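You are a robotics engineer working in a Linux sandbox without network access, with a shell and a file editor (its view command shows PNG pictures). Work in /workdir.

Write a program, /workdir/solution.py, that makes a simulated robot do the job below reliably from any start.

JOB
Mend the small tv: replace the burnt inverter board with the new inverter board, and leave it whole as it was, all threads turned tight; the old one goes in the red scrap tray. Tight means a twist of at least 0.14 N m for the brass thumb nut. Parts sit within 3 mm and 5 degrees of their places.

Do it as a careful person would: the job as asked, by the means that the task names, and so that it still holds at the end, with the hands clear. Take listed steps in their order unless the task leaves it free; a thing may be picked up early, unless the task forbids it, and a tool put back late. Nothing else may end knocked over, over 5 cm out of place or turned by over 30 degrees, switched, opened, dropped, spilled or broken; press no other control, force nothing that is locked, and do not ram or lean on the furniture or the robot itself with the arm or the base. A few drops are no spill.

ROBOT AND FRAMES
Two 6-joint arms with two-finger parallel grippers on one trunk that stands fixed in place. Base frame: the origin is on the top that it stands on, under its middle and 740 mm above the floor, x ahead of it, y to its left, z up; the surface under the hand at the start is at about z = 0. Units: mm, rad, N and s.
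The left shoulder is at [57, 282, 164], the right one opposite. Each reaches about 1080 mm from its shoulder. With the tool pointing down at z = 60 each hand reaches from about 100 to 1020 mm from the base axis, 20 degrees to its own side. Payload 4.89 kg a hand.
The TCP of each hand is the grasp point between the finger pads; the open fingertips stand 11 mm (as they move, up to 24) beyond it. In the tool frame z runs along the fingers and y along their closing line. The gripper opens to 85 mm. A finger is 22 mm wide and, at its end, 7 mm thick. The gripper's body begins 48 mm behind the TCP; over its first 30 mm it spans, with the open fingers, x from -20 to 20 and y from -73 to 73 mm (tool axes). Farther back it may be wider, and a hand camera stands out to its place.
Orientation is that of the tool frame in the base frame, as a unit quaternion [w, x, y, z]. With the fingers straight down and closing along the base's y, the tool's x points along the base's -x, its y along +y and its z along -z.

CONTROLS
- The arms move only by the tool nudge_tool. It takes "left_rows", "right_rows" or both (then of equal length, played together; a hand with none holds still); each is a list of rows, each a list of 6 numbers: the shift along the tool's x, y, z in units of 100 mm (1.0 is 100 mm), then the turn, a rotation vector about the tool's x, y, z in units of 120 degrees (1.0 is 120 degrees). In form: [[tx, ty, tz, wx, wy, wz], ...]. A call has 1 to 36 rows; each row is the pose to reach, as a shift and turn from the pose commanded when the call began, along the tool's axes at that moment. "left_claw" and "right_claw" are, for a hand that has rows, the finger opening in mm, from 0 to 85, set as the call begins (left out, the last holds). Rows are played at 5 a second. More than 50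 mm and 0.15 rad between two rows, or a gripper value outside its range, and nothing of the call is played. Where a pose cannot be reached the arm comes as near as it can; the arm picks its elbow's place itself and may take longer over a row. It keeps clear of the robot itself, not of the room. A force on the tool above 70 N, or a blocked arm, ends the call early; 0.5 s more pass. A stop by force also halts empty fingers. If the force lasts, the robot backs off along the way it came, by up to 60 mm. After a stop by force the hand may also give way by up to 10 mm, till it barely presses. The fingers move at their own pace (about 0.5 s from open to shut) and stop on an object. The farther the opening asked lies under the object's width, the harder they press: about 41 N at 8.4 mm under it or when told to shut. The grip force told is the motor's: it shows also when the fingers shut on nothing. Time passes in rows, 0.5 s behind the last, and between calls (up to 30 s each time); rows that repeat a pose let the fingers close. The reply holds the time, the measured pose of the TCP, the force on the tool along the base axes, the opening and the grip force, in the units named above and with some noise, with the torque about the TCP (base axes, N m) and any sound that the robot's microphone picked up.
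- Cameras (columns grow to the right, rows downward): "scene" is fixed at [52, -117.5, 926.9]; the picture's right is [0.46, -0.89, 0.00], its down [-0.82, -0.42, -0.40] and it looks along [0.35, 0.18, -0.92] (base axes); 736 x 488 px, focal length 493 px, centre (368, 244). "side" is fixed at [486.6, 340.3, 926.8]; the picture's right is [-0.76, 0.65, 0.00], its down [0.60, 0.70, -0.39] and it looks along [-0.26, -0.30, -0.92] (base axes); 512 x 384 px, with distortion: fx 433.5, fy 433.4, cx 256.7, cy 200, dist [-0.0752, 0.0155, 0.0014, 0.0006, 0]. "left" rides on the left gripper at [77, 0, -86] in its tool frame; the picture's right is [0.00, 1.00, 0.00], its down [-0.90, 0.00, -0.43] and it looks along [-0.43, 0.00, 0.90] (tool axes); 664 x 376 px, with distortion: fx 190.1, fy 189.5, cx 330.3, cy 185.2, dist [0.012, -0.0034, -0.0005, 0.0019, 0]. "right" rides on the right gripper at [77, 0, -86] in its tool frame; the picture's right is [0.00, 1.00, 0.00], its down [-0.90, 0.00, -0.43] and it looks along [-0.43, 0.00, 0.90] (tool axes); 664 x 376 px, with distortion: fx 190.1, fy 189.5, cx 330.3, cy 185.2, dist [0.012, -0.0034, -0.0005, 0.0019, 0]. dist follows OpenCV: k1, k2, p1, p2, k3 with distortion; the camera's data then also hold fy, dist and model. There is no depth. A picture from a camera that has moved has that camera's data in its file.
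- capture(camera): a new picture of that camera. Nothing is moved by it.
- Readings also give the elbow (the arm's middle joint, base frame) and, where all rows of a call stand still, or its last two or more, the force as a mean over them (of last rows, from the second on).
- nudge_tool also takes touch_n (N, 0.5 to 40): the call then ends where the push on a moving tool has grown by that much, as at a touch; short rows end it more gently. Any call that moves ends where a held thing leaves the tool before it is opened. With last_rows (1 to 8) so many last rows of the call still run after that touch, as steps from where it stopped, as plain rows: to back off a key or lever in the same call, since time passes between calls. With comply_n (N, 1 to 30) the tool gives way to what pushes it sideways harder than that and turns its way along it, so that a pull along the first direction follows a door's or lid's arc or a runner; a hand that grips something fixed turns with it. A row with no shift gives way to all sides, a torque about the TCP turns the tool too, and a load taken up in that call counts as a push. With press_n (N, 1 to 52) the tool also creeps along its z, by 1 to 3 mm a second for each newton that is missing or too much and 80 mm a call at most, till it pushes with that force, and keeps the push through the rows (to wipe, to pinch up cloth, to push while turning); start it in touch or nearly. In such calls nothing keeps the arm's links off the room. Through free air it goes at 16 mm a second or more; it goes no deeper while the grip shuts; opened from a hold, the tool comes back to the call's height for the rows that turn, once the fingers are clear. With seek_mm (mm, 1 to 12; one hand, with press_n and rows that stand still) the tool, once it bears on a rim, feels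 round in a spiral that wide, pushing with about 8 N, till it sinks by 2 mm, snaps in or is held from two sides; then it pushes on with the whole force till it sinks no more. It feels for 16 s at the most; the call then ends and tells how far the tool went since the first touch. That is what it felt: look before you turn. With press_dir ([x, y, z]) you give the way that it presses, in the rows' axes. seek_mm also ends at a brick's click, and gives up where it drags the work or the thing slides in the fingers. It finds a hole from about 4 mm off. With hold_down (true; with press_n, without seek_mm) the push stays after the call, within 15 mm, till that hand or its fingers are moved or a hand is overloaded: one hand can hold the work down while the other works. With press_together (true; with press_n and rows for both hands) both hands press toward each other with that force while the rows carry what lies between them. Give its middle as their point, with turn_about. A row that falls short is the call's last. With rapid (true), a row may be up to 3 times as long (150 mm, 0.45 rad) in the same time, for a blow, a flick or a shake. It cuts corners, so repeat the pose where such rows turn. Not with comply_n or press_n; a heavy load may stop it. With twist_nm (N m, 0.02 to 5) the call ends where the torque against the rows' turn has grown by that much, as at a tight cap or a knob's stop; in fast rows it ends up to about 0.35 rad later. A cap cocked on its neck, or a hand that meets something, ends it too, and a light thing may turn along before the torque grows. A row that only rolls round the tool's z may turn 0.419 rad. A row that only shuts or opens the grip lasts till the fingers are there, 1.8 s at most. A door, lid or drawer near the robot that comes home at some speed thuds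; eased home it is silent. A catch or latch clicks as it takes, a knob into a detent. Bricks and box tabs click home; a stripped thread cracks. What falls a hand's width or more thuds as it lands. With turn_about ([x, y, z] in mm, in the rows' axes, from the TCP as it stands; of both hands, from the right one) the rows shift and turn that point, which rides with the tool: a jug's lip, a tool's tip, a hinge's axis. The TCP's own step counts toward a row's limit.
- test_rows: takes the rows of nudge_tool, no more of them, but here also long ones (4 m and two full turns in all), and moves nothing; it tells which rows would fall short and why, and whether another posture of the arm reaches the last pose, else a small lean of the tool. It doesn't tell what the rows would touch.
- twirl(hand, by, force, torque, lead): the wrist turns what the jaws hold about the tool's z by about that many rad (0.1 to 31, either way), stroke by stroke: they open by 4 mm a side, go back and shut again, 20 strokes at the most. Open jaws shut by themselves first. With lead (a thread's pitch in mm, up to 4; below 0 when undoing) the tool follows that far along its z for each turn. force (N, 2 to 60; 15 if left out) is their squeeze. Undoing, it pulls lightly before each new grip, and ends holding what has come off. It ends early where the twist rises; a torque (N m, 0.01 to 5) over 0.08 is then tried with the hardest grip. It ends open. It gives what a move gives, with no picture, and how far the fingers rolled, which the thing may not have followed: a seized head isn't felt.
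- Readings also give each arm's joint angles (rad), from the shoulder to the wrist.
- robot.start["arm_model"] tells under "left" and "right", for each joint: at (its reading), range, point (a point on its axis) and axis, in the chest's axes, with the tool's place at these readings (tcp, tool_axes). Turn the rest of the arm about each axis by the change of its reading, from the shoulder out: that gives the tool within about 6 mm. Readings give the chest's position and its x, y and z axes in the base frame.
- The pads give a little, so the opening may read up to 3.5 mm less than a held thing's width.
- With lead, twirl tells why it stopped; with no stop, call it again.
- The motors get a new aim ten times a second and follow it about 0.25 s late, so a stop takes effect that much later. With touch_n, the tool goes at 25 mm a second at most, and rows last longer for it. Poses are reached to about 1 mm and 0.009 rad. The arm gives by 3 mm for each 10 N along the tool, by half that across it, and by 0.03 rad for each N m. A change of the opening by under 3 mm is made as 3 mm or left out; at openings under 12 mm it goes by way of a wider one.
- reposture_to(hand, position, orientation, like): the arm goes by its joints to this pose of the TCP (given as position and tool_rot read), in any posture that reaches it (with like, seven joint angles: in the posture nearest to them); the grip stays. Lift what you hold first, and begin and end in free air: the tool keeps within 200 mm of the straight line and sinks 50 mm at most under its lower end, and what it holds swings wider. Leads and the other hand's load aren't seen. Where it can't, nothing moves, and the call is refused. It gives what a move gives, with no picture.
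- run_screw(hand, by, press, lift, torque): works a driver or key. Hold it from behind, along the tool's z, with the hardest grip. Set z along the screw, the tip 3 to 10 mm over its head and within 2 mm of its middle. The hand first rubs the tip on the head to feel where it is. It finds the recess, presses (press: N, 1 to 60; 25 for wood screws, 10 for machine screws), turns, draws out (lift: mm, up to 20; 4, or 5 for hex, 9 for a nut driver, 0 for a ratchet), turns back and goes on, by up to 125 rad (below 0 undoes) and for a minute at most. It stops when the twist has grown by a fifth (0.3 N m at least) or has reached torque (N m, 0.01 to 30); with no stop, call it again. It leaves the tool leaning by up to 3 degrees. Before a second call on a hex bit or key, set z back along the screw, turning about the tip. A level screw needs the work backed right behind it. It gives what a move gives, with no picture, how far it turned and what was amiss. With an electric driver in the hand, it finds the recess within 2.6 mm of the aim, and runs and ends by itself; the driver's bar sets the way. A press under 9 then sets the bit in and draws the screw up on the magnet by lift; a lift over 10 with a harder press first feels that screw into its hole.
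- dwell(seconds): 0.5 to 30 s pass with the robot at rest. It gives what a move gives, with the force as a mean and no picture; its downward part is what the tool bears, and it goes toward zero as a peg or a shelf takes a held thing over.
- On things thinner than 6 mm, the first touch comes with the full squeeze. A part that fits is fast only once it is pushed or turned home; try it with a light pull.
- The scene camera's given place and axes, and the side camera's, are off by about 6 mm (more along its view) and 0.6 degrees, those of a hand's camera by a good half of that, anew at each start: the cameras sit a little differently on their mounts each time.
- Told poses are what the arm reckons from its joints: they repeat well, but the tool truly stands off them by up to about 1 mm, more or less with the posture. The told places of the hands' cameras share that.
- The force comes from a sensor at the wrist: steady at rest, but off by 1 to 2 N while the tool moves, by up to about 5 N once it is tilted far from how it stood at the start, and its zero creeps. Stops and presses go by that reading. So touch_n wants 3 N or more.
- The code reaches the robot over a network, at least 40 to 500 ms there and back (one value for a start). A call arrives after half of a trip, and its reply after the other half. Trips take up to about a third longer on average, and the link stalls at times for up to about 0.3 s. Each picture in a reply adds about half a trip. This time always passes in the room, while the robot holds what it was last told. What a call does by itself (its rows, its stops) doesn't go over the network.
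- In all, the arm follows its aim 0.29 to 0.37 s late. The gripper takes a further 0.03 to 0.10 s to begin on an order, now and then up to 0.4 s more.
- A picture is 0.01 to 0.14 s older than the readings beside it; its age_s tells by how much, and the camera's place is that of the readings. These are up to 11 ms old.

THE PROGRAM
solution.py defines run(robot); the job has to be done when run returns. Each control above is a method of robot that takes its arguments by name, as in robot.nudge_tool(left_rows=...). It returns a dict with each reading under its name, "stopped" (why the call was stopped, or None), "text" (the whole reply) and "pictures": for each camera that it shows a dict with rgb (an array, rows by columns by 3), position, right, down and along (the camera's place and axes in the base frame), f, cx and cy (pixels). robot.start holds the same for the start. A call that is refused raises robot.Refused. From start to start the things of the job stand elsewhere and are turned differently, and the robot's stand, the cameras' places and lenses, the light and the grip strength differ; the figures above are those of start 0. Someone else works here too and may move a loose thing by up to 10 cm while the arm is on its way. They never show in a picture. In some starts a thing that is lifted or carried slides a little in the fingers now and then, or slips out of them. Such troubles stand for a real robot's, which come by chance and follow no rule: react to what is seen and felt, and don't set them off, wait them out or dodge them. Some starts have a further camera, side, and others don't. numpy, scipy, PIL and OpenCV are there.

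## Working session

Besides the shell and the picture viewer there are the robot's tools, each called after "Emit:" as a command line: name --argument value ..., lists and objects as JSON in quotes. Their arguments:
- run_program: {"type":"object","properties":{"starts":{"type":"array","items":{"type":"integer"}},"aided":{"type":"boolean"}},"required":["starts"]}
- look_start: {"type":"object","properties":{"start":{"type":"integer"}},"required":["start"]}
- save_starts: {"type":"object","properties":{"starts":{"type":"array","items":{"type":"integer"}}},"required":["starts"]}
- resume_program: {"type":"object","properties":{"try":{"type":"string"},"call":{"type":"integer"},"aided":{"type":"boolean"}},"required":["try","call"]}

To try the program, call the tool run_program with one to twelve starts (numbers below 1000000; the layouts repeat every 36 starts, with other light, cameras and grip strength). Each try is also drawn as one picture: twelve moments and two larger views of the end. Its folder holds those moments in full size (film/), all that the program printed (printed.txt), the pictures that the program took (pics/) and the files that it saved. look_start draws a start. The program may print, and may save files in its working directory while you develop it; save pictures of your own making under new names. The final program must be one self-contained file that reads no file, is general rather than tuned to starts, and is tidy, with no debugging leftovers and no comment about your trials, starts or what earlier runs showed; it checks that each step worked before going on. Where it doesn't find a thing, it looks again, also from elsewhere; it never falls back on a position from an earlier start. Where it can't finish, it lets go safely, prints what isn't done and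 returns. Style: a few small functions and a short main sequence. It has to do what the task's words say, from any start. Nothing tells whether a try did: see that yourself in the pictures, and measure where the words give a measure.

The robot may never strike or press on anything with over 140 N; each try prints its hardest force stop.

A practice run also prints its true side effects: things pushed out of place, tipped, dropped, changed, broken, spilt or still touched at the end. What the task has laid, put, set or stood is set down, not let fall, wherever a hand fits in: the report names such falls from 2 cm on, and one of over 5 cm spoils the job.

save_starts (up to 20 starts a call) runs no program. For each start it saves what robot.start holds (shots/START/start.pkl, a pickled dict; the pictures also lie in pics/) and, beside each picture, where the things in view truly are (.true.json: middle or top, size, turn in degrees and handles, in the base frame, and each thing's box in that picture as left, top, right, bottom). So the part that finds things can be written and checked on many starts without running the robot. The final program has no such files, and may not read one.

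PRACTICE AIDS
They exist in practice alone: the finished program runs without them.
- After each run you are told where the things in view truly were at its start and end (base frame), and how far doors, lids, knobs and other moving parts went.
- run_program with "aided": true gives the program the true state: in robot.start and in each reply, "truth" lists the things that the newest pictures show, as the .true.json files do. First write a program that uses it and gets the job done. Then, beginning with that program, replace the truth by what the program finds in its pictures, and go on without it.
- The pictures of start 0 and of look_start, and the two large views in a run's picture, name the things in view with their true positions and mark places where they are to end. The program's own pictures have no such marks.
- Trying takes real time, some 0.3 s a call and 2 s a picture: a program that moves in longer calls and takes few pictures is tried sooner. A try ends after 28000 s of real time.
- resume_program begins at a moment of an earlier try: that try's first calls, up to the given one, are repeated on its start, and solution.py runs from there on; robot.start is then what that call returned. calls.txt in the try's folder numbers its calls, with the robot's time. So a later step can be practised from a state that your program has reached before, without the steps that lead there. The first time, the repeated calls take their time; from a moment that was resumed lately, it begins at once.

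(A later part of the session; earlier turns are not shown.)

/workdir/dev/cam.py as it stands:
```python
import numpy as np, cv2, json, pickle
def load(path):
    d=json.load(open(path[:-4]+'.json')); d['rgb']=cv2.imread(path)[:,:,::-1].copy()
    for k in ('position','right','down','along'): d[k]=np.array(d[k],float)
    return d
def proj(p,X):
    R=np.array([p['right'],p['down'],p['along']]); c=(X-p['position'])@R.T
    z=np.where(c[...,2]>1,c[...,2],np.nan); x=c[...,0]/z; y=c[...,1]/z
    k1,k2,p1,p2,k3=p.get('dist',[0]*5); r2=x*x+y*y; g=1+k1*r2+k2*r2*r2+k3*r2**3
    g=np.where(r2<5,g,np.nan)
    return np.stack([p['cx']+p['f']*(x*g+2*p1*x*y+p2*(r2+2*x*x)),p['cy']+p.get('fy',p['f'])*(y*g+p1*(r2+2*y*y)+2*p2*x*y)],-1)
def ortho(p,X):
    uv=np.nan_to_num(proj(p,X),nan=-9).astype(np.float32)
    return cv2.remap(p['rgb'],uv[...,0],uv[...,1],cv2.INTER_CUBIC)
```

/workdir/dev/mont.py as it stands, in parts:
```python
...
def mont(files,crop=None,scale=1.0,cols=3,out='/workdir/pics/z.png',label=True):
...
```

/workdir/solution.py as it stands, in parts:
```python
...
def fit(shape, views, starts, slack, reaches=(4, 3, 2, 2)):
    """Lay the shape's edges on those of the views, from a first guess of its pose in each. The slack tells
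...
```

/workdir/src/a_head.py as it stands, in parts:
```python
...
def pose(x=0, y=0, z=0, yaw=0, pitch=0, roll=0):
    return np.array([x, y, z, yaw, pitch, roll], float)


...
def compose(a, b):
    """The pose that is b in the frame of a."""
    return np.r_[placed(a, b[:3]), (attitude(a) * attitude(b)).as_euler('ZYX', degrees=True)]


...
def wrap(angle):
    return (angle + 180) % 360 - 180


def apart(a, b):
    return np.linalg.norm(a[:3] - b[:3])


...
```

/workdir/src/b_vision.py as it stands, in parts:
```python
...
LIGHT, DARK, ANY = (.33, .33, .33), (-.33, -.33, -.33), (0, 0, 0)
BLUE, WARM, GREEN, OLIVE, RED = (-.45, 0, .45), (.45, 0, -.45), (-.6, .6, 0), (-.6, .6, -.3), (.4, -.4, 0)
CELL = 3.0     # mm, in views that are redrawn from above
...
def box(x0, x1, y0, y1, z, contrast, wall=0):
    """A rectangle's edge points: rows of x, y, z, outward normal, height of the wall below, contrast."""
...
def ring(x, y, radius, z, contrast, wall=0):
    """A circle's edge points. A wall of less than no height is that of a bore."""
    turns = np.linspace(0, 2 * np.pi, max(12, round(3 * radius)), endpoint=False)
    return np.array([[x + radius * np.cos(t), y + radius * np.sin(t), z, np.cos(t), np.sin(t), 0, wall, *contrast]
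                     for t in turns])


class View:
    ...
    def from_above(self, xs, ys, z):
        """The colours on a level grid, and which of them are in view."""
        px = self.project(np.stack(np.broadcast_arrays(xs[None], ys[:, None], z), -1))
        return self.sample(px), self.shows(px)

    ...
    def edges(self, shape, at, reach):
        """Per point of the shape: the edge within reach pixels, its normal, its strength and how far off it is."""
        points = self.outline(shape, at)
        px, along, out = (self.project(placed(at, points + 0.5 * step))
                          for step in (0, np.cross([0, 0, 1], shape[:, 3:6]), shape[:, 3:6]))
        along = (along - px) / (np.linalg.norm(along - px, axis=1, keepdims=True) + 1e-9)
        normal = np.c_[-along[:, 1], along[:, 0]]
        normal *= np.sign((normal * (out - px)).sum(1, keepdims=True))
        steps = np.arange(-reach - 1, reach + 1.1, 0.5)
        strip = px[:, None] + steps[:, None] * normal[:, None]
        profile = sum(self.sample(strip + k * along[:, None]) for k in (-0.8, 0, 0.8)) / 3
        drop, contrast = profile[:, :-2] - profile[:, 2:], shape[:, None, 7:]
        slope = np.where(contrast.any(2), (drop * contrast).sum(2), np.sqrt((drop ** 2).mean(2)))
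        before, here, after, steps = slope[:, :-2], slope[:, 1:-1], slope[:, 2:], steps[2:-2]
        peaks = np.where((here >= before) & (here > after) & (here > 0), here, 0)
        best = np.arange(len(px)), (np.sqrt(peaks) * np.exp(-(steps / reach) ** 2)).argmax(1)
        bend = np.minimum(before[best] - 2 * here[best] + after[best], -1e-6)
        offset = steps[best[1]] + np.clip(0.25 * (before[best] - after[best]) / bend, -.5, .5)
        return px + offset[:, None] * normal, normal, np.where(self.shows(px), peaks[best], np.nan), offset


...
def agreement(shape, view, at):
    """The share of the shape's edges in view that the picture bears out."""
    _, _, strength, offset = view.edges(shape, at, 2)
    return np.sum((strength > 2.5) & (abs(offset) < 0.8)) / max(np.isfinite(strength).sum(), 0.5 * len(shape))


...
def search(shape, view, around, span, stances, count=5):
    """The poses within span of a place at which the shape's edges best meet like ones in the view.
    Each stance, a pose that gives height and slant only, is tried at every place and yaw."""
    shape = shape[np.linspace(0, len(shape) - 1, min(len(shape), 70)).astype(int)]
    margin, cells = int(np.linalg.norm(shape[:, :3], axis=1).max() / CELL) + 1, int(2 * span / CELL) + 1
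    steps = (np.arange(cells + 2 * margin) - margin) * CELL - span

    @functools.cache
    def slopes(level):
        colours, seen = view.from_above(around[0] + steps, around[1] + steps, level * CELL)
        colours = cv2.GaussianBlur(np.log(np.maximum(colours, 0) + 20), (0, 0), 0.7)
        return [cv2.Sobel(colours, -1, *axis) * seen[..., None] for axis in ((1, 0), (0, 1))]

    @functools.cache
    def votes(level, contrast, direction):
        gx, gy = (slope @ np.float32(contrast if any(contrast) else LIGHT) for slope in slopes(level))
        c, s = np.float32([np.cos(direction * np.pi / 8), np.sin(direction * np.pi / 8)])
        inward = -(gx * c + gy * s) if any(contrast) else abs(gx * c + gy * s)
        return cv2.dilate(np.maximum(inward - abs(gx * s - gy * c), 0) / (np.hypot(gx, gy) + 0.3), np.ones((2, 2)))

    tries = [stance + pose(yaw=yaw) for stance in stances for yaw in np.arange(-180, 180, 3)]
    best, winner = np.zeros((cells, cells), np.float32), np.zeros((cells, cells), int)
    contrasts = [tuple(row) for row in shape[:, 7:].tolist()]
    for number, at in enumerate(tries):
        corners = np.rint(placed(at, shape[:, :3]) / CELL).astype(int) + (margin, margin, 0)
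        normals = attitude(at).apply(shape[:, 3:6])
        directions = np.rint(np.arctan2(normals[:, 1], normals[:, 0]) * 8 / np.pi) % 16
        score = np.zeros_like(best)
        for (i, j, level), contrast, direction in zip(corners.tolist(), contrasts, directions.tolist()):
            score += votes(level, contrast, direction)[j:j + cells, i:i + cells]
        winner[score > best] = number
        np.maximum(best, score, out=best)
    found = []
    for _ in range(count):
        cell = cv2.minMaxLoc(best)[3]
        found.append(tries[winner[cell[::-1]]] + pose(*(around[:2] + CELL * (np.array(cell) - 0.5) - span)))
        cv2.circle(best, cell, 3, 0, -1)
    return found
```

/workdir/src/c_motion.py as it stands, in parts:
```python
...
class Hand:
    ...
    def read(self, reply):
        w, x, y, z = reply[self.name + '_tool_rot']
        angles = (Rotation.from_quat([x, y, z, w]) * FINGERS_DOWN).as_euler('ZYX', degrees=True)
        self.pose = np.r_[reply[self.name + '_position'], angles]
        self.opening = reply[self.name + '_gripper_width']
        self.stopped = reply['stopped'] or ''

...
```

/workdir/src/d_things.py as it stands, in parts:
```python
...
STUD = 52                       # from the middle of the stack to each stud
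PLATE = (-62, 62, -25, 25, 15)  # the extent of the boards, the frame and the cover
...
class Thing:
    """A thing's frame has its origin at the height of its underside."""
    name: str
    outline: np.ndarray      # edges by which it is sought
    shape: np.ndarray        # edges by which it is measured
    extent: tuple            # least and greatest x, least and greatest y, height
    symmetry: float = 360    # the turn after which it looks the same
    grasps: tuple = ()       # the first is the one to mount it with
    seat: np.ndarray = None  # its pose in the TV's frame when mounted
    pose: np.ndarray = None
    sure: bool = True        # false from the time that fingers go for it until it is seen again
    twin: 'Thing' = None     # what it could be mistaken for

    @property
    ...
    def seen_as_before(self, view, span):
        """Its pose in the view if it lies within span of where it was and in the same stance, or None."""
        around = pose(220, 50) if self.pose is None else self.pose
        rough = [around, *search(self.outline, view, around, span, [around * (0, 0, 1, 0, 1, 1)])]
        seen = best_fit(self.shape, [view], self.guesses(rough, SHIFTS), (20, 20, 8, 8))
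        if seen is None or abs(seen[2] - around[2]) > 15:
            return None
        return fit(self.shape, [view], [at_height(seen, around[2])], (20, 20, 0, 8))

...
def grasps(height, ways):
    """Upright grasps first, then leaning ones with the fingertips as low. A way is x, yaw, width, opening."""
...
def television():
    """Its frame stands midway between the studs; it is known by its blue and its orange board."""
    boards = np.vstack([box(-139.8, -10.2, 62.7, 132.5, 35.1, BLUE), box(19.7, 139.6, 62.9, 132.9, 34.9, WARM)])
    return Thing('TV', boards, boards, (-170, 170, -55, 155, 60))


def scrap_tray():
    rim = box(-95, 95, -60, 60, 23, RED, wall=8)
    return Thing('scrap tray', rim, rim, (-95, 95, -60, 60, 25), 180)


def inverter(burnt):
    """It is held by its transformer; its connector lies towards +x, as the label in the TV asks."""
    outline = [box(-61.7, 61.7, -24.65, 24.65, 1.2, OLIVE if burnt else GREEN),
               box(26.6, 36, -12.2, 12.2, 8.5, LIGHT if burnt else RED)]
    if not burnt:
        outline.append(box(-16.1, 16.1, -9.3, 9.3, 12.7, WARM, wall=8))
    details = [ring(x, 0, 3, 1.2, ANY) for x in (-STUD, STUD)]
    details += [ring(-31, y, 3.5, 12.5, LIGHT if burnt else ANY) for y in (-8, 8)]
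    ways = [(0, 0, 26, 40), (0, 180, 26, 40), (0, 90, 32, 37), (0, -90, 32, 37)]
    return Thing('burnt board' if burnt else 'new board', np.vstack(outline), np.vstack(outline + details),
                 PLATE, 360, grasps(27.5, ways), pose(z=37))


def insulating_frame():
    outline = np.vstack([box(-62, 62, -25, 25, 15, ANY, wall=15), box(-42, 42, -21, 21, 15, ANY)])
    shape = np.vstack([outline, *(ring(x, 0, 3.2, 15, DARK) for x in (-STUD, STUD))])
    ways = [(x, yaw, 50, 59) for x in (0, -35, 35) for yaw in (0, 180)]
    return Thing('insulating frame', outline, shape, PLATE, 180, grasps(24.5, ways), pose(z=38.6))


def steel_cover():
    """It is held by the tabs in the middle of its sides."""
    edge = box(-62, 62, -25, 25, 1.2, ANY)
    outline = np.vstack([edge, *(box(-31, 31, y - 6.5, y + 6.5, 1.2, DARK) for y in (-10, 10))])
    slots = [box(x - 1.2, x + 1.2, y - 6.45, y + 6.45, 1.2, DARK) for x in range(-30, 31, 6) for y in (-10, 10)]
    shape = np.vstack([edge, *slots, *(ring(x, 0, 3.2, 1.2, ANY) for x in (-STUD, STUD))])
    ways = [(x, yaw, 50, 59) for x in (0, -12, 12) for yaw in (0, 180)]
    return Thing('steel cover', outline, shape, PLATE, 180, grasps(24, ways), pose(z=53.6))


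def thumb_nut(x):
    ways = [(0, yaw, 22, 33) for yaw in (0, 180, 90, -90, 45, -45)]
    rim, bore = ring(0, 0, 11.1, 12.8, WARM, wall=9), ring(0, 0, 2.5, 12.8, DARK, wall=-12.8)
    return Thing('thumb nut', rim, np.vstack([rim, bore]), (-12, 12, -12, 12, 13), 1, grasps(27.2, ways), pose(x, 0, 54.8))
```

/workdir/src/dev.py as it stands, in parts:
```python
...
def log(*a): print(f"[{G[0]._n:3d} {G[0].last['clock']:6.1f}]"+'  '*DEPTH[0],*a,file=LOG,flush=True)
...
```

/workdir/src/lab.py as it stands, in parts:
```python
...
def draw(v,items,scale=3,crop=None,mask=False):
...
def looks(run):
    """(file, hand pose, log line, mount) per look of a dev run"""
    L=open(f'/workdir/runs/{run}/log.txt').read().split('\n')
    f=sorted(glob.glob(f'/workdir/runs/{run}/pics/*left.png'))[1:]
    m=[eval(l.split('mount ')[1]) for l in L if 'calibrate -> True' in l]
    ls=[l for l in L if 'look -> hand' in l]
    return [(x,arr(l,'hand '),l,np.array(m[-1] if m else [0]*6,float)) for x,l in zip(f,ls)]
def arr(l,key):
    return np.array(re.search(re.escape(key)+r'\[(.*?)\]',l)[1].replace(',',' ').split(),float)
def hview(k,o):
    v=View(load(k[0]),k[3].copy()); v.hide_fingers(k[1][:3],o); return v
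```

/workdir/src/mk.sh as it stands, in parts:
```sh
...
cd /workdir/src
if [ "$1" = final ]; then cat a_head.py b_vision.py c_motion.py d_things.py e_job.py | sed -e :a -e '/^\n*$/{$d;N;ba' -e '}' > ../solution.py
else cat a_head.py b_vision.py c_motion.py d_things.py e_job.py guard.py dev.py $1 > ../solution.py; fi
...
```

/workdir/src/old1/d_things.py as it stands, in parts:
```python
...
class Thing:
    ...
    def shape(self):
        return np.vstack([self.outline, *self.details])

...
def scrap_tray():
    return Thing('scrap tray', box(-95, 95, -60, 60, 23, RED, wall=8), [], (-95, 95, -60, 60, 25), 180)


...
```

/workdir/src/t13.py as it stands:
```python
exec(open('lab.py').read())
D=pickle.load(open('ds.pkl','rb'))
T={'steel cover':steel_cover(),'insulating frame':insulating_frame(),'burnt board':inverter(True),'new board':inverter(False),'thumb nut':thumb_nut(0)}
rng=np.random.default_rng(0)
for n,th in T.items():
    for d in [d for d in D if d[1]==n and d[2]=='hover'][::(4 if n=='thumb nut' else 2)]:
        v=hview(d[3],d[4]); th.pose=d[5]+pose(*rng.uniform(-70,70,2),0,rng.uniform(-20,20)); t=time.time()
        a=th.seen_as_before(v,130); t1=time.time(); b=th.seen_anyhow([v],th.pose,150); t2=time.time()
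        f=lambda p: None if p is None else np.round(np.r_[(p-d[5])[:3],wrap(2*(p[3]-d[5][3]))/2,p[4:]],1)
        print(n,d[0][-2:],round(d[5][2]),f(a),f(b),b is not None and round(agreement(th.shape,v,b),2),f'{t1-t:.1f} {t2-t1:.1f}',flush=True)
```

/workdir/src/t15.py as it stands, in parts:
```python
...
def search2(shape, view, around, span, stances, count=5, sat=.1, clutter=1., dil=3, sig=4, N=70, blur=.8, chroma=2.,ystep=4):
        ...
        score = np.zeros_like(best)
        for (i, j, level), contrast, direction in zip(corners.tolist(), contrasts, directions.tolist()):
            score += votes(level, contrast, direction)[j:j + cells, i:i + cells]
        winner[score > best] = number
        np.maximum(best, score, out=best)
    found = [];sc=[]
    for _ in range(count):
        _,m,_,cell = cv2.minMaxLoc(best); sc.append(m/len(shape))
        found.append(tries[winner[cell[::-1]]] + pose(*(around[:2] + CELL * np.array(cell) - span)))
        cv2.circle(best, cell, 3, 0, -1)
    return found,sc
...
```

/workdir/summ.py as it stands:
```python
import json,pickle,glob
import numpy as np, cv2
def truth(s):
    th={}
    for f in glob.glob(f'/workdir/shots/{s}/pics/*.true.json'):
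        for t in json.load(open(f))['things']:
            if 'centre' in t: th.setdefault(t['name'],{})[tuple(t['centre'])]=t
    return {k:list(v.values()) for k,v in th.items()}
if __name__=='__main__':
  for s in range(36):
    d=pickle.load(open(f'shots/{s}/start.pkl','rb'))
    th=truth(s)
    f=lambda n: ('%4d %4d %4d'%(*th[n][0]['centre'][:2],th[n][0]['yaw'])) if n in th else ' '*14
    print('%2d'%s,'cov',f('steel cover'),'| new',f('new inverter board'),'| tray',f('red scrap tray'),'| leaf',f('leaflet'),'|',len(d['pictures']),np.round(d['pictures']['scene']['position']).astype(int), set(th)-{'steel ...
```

```bash
cd /workdir/src; python3 - <<'E'
b=open('b_vision.py').read()
old=b[b.index("    shape = shape[np.linspace(0, len(shape) - 1, min(len(shape), 70))"):b.index("    tries = [stance")]
new='''    shape = shape[np.linspace(0, len(shape) - 1, min(len(shape), 90)).astype(int)]
    margin, cells = int(np.linalg.norm(shape[:, :3], axis=1).max() / CELL) + 1, int(2 * span / CELL) + 1
    steps = np.arange(-margin, cells + margin, 0.5) * CELL - span

    @functools.cache
    def slopes(level):
        colours, seen = view.from_above(around[0] + steps, around[1] + steps, level * CELL)
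        colours = cv2.GaussianBlur(np.log(np.maximum(colours, 0) + 20), (0, 0), 0.7)
        return [cv2.Sobel(colours, -1, *axis) * seen[..., None] for axis in ((1, 0), (0, 1))]

    @functools.cache
    def votes(level, contrast, direction):
        """Where such an edge shows, counting for less among many like it."""
        gx, gy = (cv2.transform(slope, np.float32([contrast if any(contrast) else LIGHT])) for slope in slopes(level))
        c, s = np.float32([np.cos(direction * np.pi / 8), np.sin(direction * np.pi / 8)])
        inward = -(gx * c + gy * s) if any(contrast) else abs(gx * c + gy * s)
        met = np.maximum(inward - 1.5 * abs(gx * s - gy * c), 0) / (cv2.magnitude(gx, gy) + 0.15)
        met = cv2.dilate(met, np.ones((3, 3)))[::2, ::2]
        return met - cv2.GaussianBlur(met, (0, 0), 3)

'''
b=b.replace(old,new).replace("CELL * (np.array(cell) - 0.5) - span","CELL * np.array(cell) - span")
open('b_vision.py','w').write(b)
d=open('d_things.py').read()
d=d.replace('''    outline: np.ndarray      # edges by which it is sought
    shape: np.ndarray        # edges by which it is measured
''','''    shape: np.ndarray        # the edges that it is known by
''').replace("self.outline","self.shape").replace("boards, boards, ","boards, ")
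d=d.replace('''    rim = box(-95, 95, -60, 60, 23, RED, wall=8)
    return Thing('scrap tray', rim, rim, ''','''    return Thing('scrap tray', box(-95, 95, -60, 60, 23, RED, wall=8), ''')
old=d[d.index("def inverter(burnt):"):]
new='''def inverter(burnt):
    """It is held by its transformer; its connector lies towards +x, as the label in the TV asks."""
    edges = [box(-61.7, 61.7, -24.65, 24.65, 1.2, OLIVE if burnt else GREEN),
             box(26.6, 36, -12.2, 12.2, 8.5, LIGHT if burnt else RED),
             *(ring(x, 0, 3, 1.2, ANY) for x in (-STUD, STUD)),
             *(ring(-31, y, 3.5, 12.5, LIGHT if burnt else ANY) for y in (-8, 8))]
    if not burnt:
        edges.append(box(-16.1, 16.1, -9.3, 9.3, 12.7, WARM, wall=8))
    ways = [(0, 0, 26, 40), (0, 180, 26, 40), (0, 90, 32, 37), (0, -90, 32, 37)]
    return Thing('burnt board' if burnt else 'new board', np.vstack(edges), PLATE, 360, grasps(27.5, ways), pose(z=37))


def insulating_frame():
    edges = [box(-62, 62, -25, 25, 15, ANY, wall=15), box(-42, 42, -21, 21, 15, ANY),
             *(ring(x, 0, 3.2, 15, DARK) for x in (-STUD, STUD))]
    ways = [(x, yaw, 50, 59) for x in (0, -35, 35) for yaw in (0, 180)]
    return Thing('insulating frame', np.vstack(edges), PLATE, 180, grasps(24.5, ways), pose(z=38.6))


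def steel_cover():
    """It is held by the tabs in the middle of its sides."""
    edges = [box(-62, 62, -25, 25, 1.2, ANY), *(ring(x, 0, 3.2, 1.2, ANY) for x in (-STUD, STUD)),
             *(box(x - 1.2, x + 1.2, y - 6.45, y + 6.45, 1.2, DARK) for x in range(-30, 31, 6) for y in (-10, 10))]
    ways = [(x, yaw, 50, 59) for x in (0, -12, 12) for yaw in (0, 180)]
    return Thing('steel cover', np.vstack(edges), PLATE, 180, grasps(24, ways), pose(z=53.6))


def thumb_nut(x):
    edges = [ring(0, 0, 11.1, 12.8, WARM, wall=9), ring(0, 0, 2.5, 12.8, DARK, wall=-12.8)]
    ways = [(0, yaw, 22, 33) for yaw in (0, 180, 90, -90, 45, -45)]
    return Thing('thumb nut', np.vstack(edges), (-12, 12, -12, 12, 13), 1, grasps(27.2, ways), pose(x, 0, 54.8))


'''
d=d.replace(old,new)
open('d_things.py','w').write(d)
E
cat > t16.py <<'E'
exec(open('lab.py').read())
runs=sorted(os.path.basename(p) for p in glob.glob('/workdir/runs/01[89]_*'))[int(sys.argv[1])::2]
for run in runs:
    L=open(f'/workdir/runs/{run}/log.txt').read(); K=looks(run)[:4]; out=[]; t=time.time()
    for th,nm in ((television(),'TV'),(scrap_tray(),'scrap tray'),(inverter(False),'new board')):
        ls=[l for l in L.split('\n') if f'spot -> True {nm}[' in l]
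        if not ls: continue
        ref=arr(ls[1 if nm=='TV' else 0],nm); s=nm[:3]+':'
        for k in K:
            v=hview(k,85)
            if nm=='TV': v.mount=np.zeros(6)
            p=th.seen_as_before(v,450)
            s+=' -' if p is None else (' ok' if apart(p,ref)<12 and abs(wrap((p[3]-ref[3])*360/th.symmetry))<8 else f' BAD{p[:4]}')+f'{agreement(th.shape,v,p):.1f}'
        out.append(s)
    print(run,' | '.join(out),f'{time.time()-t:.0f}s',flush=True)
E
sed -i 's/for n,th in T.items():/SEEN=set()\nfor n,th in list(T.items())[int(sys.argv[1])::2]:/; s/^        v=hview(d\[3\],d\[4\]); th.pose/        if (n,d[0],d[5][2]<5) in SEEN: continue\n        SEEN.add((n,d[0],d[5][2]<5)); v=hview(d[3],d[4]); th.pose/; s/\[::(4 if n==.thumb nut. else 2)\]//' t13.py
export OMP_NUM_THREADS=1; (timeout 280 python3 t16.py 0 & timeout 280 python3 t16.py 1; wait);  (timeout 280 python3 t13.py 0 > /tmp/a & timeout 280 python3 t13.py 1 >/tmp/b; wait); cat /tmp/a /tmp/b | cut -c1-150
```

```text
018_start21 TV: ok1.0 ok1.0 ok0.9 ok1.0 | scr: ok1.0 ok1.0 BAD[ 401.26 -101.19    0.     46.22]0.7 ok1.0 | new: ok0.9 - ok0.9 ok1.0 10s
018_start0 TV: ok0.9 ok0.8 ok0.8 - | scr: ok1.0 ok0.9 BAD[ 419.43 -162.18    0.    171.1 ]0.7 ok1.0 | new: ok0.8 ok0.9 ok0.9 ok0.9 10s
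018_start25 TV: ok0.8 ok0.8 ok0.8 ok0.6 | scr: ok1.0 ok0.9 - ok1.0 | new: ok1.0 ok0.9 ok0.9 ok1.0 9s
019_start36 TV: ok0.9 ok1.0 ok1.0 - | scr: ok1.0 ok1.0 BAD[ 424.06 -156.07    0.     -8.08]0.8 ok1.0 | new: ok0.8 ok0.9 ok1.0 ok0.9 9s
019_start37 TV: ok0.9 ok1.0 ok1.0 - | scr: ok1.0 ok1.0 - ok1.0 | new: ok0.9 ok0.9 ok0.8 ok1.0 9s
019_start38 TV: ok0.9 ok0.9 ok1.0 ok0.8 | scr: ok1.0 ok1.0 - ok1.0 | new: ok0.9 ok0.9 ok0.9 ok0.9 9s
019_start39 TV: ok1.0 ok0.8 ok0.8 ok0.6 | scr: ok1.0 ok0.9 - ok0.9 | new: ok1.0 ok0.9 ok0.8 ok1.0 9s
019_start40 TV: ok1.0 ok1.0 ok1.0 ok1.0 | scr: ok1.0 - ok0.9 ok0.9 | new: - - ok1.0 ok0.8 9s
019_start41 TV: ok0.7 ok0.8 ok0.7 ok0.7 | scr: ok0.9 ok0.9 ok0.9 ok1.0 | new: - - ok0.9 - 9s
019_start42 TV: ok1.0 ok1.0 ok1.0 - | scr: ok1.0 ok1.0 BAD[ 382.48 -196.75    0.   -155.58]0.7 ok1.0 | new: ok0.9 BAD[153.22 212.01   0.   137.02]0.8 ok0.9 ok1.0 9s
019_start43 TV: ok0.9 ok0.8 ok0.7 - | scr: ok1.0 ok1.0 ok0.7 ok0.9 | new: ok0.9 ok0.9 ok0.9 ok1.0 9s
steel cover 36 54 [-0.  0.  0. -0.  0.  0.] [-0.1 -0.3 -0.6  0.1 -0.   0.7] 0.83 0.4 4.1
steel cover 37 54 [-0.  0.  0. -0.  0.  0.] [-0.1 -0.5 -1.   0.1  0.   0.6] 0.87 0.4 4.0
steel cover 39 54 [-0.  0.  0. -0.  0.  0.] [-0.1 -0.2 -0.4  0.  -0.3  0.3] 0.88 0.4 4.1
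steel cover 40 54 [-0.  0.  0. -0.  0.  0.] [ 0.   0.   0.1  0.1 -0.4 -0.6] 0.89 0.4 4.2
steel cover 41 54 [ 0.3  0.   0.  -0.1  0.   0. ] None False 0.5 4.1
steel cover 41 0 [ 0. -0.  0. -0.  0.  0.] [ 0.3  0.7 -1.8 -0.  -0.7 -1. ] 0.93 0.4 4.0
steel cover 42 54 [-0. -0.  0. -0.  0.  0.] [ 0.  -0.1 -0.2  0.   0.4  0.5] 0.87 0.4 4.2
steel cover 42 0 [ 0.  0.  0. -0.  0.  0.] [ 0.4 -0.2 -1.2 -0.1 -0.   0.7] 0.93 0.4 4.1
steel cover 43 54 [-0.  0.  0.  0.  0.  0.] [-0.4 -0.4 -1.   0.1 -0.4  0.5] 0.86 0.4 4.1
steel cover 43 0 [-0.8  1.2  0.   1.1  0.   0. ] [ 0.3  0.5 -1.7  0.1  0.1  1.1] 0.85 0.4 4.2
burnt board 37 37 [-0.1 -0.   0.  -0.   0.   0. ] [-0.1  0.   0.2 -0.   0.4  0. ] 0.89 0.4 4.2
burnt board 39 37 [-0.  0.  0.  0.  0.  0.] [-0.   0.4  1.5  0.1  0.1 -0.2] 0.96 0.4 4.4
burnt board 41 37 [0. 0. 0. 0. 0. 0.] [ 0.   0.1  0.4 -0.  -0.2  0.3] 0.92 0.4 4.2
burnt board 42 37 [ 0. -0.  0. -0.  0.  0.] [-0.   0.2  0.6 -0.1  0.4  0.3] 0.93 0.4 4.3
burnt board 43 37 [ 0. -0.  0.  0.  0.  0.] [0.  0.  0.  0.  0.1 0.6] 0.88 0.4 4.5
thumb nut 36 55 [ -14.1 -102.9    0.    88.9    0.     0. ] [ -14.3 -102.9   -0.   -82.1    0.     0. ] 0.97 0.3 1.7
thumb nut 37 55 [ -0.    0.1   0.  -72.6   0.    0. ] [-0.1  0.8  1.2 86.4  0.   0. ] 0.91 0.3 1.7
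thumb nut 38 55 [  0.   -0.    0.  -14.4   0.    0. ] [-0.4  0.3  0.8 33.6  0.   0. ] 0.93 0.3 1.7
thumb nut 39 55 [   0.6 -104.4    0.   -51.4    0.     0. ] [-0.   1.8  2.8 89.6  0.   0. ] 0.91 0.3 1.7
thumb nut 40 55 [-0.  -0.   0.  56.3  0.   0. ] [  0.2   1.6   2.7 -84.7   0.    0. ] 0.87 0.3 1.7
thumb nut 41 55 [-0.   0.   0.   0.7  0.   0. ] [-0.4  2.3  3.6 80.   0.   0. ] 0.93 0.3 1.7
thumb nut 42 55 [ 0.1 -0.   0.  77.6  0.   0. ] [-0.6  1.3  2.3 65.7  0.   0. ] 1.0 0.3 1.7
thumb nut 43 55 [-0.  -0.   0.  13.9  0.   0. ] [  0.8   0.9   1.8 -55.1   0.    0. ] 0.93 0.3 1.7
thumb nut 43 0 [ 0.  -0.   0.  85.2  0.   0. ] [-35.1 -62.3 -13.2  55.2   0.    0. ] 0.97 0.3 1.7
insulating frame 37 39 [ 0.  -0.6  0.  -0.   0.   0. ] [ 0.2 -1.4 -1.9  0.  -0.3  0.2] 0.94 0.4 4.2
insulating frame 37 0 [ 0. -0.  0.  0.  0.  0.] [ 0.2 -0.2 -1.5  0.  -0.2  0.2] 0.98 0.4 3.9
insulating frame 39 39 [-0.  0.  0.  0.  0.  0.] [-0.  -0.4 -1.  -0.1  0.3  0.4] 0.94 0.4 4.0
insulating frame 41 39 [-0.  0.  0.  0.  0.  0.] [ 0.2 -0.7 -1.  -0.   0.2 -0.2] 0.92 0.4 4.2
insulating frame 41 0 [0. 0. 0. 0. 0. 0.] [ 0.6  0.  -1.4 -0.  -0.2 -0.3] 0.93 0.4 4.1
insulating frame 42 39 [-0.2  0.4  0.  -0.   0.   0. ] [ 0.2 -0.4 -1.3 -0.  -0.  -0.1] 0.9 0.4 3.9
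insulating frame 42 0 [-0. -0.  0.  0.  0.  0.] [ 0.6  0.8 -1.7  0.  -0.   0.2] 0.93 0.4 4.0
insulating frame 43 39 [-0. -0.  0. -0.  0.  0.] [-0.9 -1.  -2.2  0.2 -0.8 -0.2] 0.94 0.4 4.2
insulating frame 43 0 [-0. -0.  0. -0.  0.  0.] [ 0.9  0.4 -2.   0.1  0.6 -0.1] 0.95 0.4 4.0
new board 37 0 [6.2 1.  0.  0.1 0.  0. ] [ 6.1  1.1 -0.4  0.1  0.3  0.7] 0.85 0.5 4.6
new board 41 0 [-0.  0.  0. -0.  0.  0.] [ 0.1 -0.   0.2 -0.   0.4  0.2] 0.88 0.4 4.5
new board 42 0 [-0.1  0.   0.   0.   0.   0. ] [ 0.1 -0.1 -0.7  0.   0.2 -1.1] 0.93 0.4 4.7
new board 43 0 [6.  0.5 0.  0.3 0.  0. ] [ 6.   0.3 -1.1  0.3 -0.5 -0.2] 0.84 0.4 4.5
```

```bash
cd /workdir/src; cat > t14.py <<'E'
exec(open('lab.py').read())
D=pickle.load(open('ds.pkl','rb'))
ims=[]
th=steel_cover()
for d in [d for d in D if d[1]=='steel cover' and d[2]=='hover' and d[0][-2:]=='41' and d[5][2]>5][:1]:
    v=hview(d[3],d[4]); r=search(th.shape,v,d[5],130,PLATE_STANCES,8)
    print(d[5],d[-1]); print(np.array(r))
    ims.append(draw(v,[(th.shape,d[5])],3,(200,40,460,260),True)); ims.append(draw(v,[],3,(200,40,460,260),True))
    for s in SHIFTS: p=fit(th.shape,[v],[compose(r[0],s)],(20,20,15,10,10,10),(6,4,3,2,2)); print(p,agreement(th.shape,v,p))
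k=looks('019_start42')[2]; v=hview(k,85); ims.append(draw(v,[(scrap_tray().shape,pose(382.48,-196.75,0,-155.58))],1.2,None,True))
mont(ims,cols=2)
E
python3 t14.py
```

```text
[ 149.6 -105.3   53.6  -80.1    0.     0. ] 0.8656716417910447
[[ 148.6 -106.3   54.    99.     0.     0. ]
 [ 151.6 -118.3   54.   102.   -24.   -20. ]
 [ 148.6  -94.3   54.   -78.    24.    20. ]
 [ 157.6 -133.3   36.   105.   -12.   -20. ]
 [ 145.6  -85.3   54.   -78.    24.     0. ]
 [ 157.6 -148.3    0.   102.     0.   -20. ]
 [ 127.6 -103.3   54.   102.   -24.     0. ]
 [ 133.6 -157.3   18.   -84.    12.   -20. ]]
[ 149.25 -105.23   53.89   99.91   -0.37   -0.26] 0.8470149253731343
[ 149.25 -105.22   53.9   -80.09    0.38    0.26] 0.8470149253731343
[ 150.1  -110.39   55.18   99.69   -1.04    0.08] 0.6902985074626866
[ 150.11 -110.39   55.16  -80.3     1.04   -0.07] 0.6865671641791045
[ 148.95 -103.82   56.49   99.53   -1.61    0.31] 0.8955223880597015
[ 148.94 -103.83   56.49  -80.47    1.61   -0.3 ] 0.8955223880597015
```

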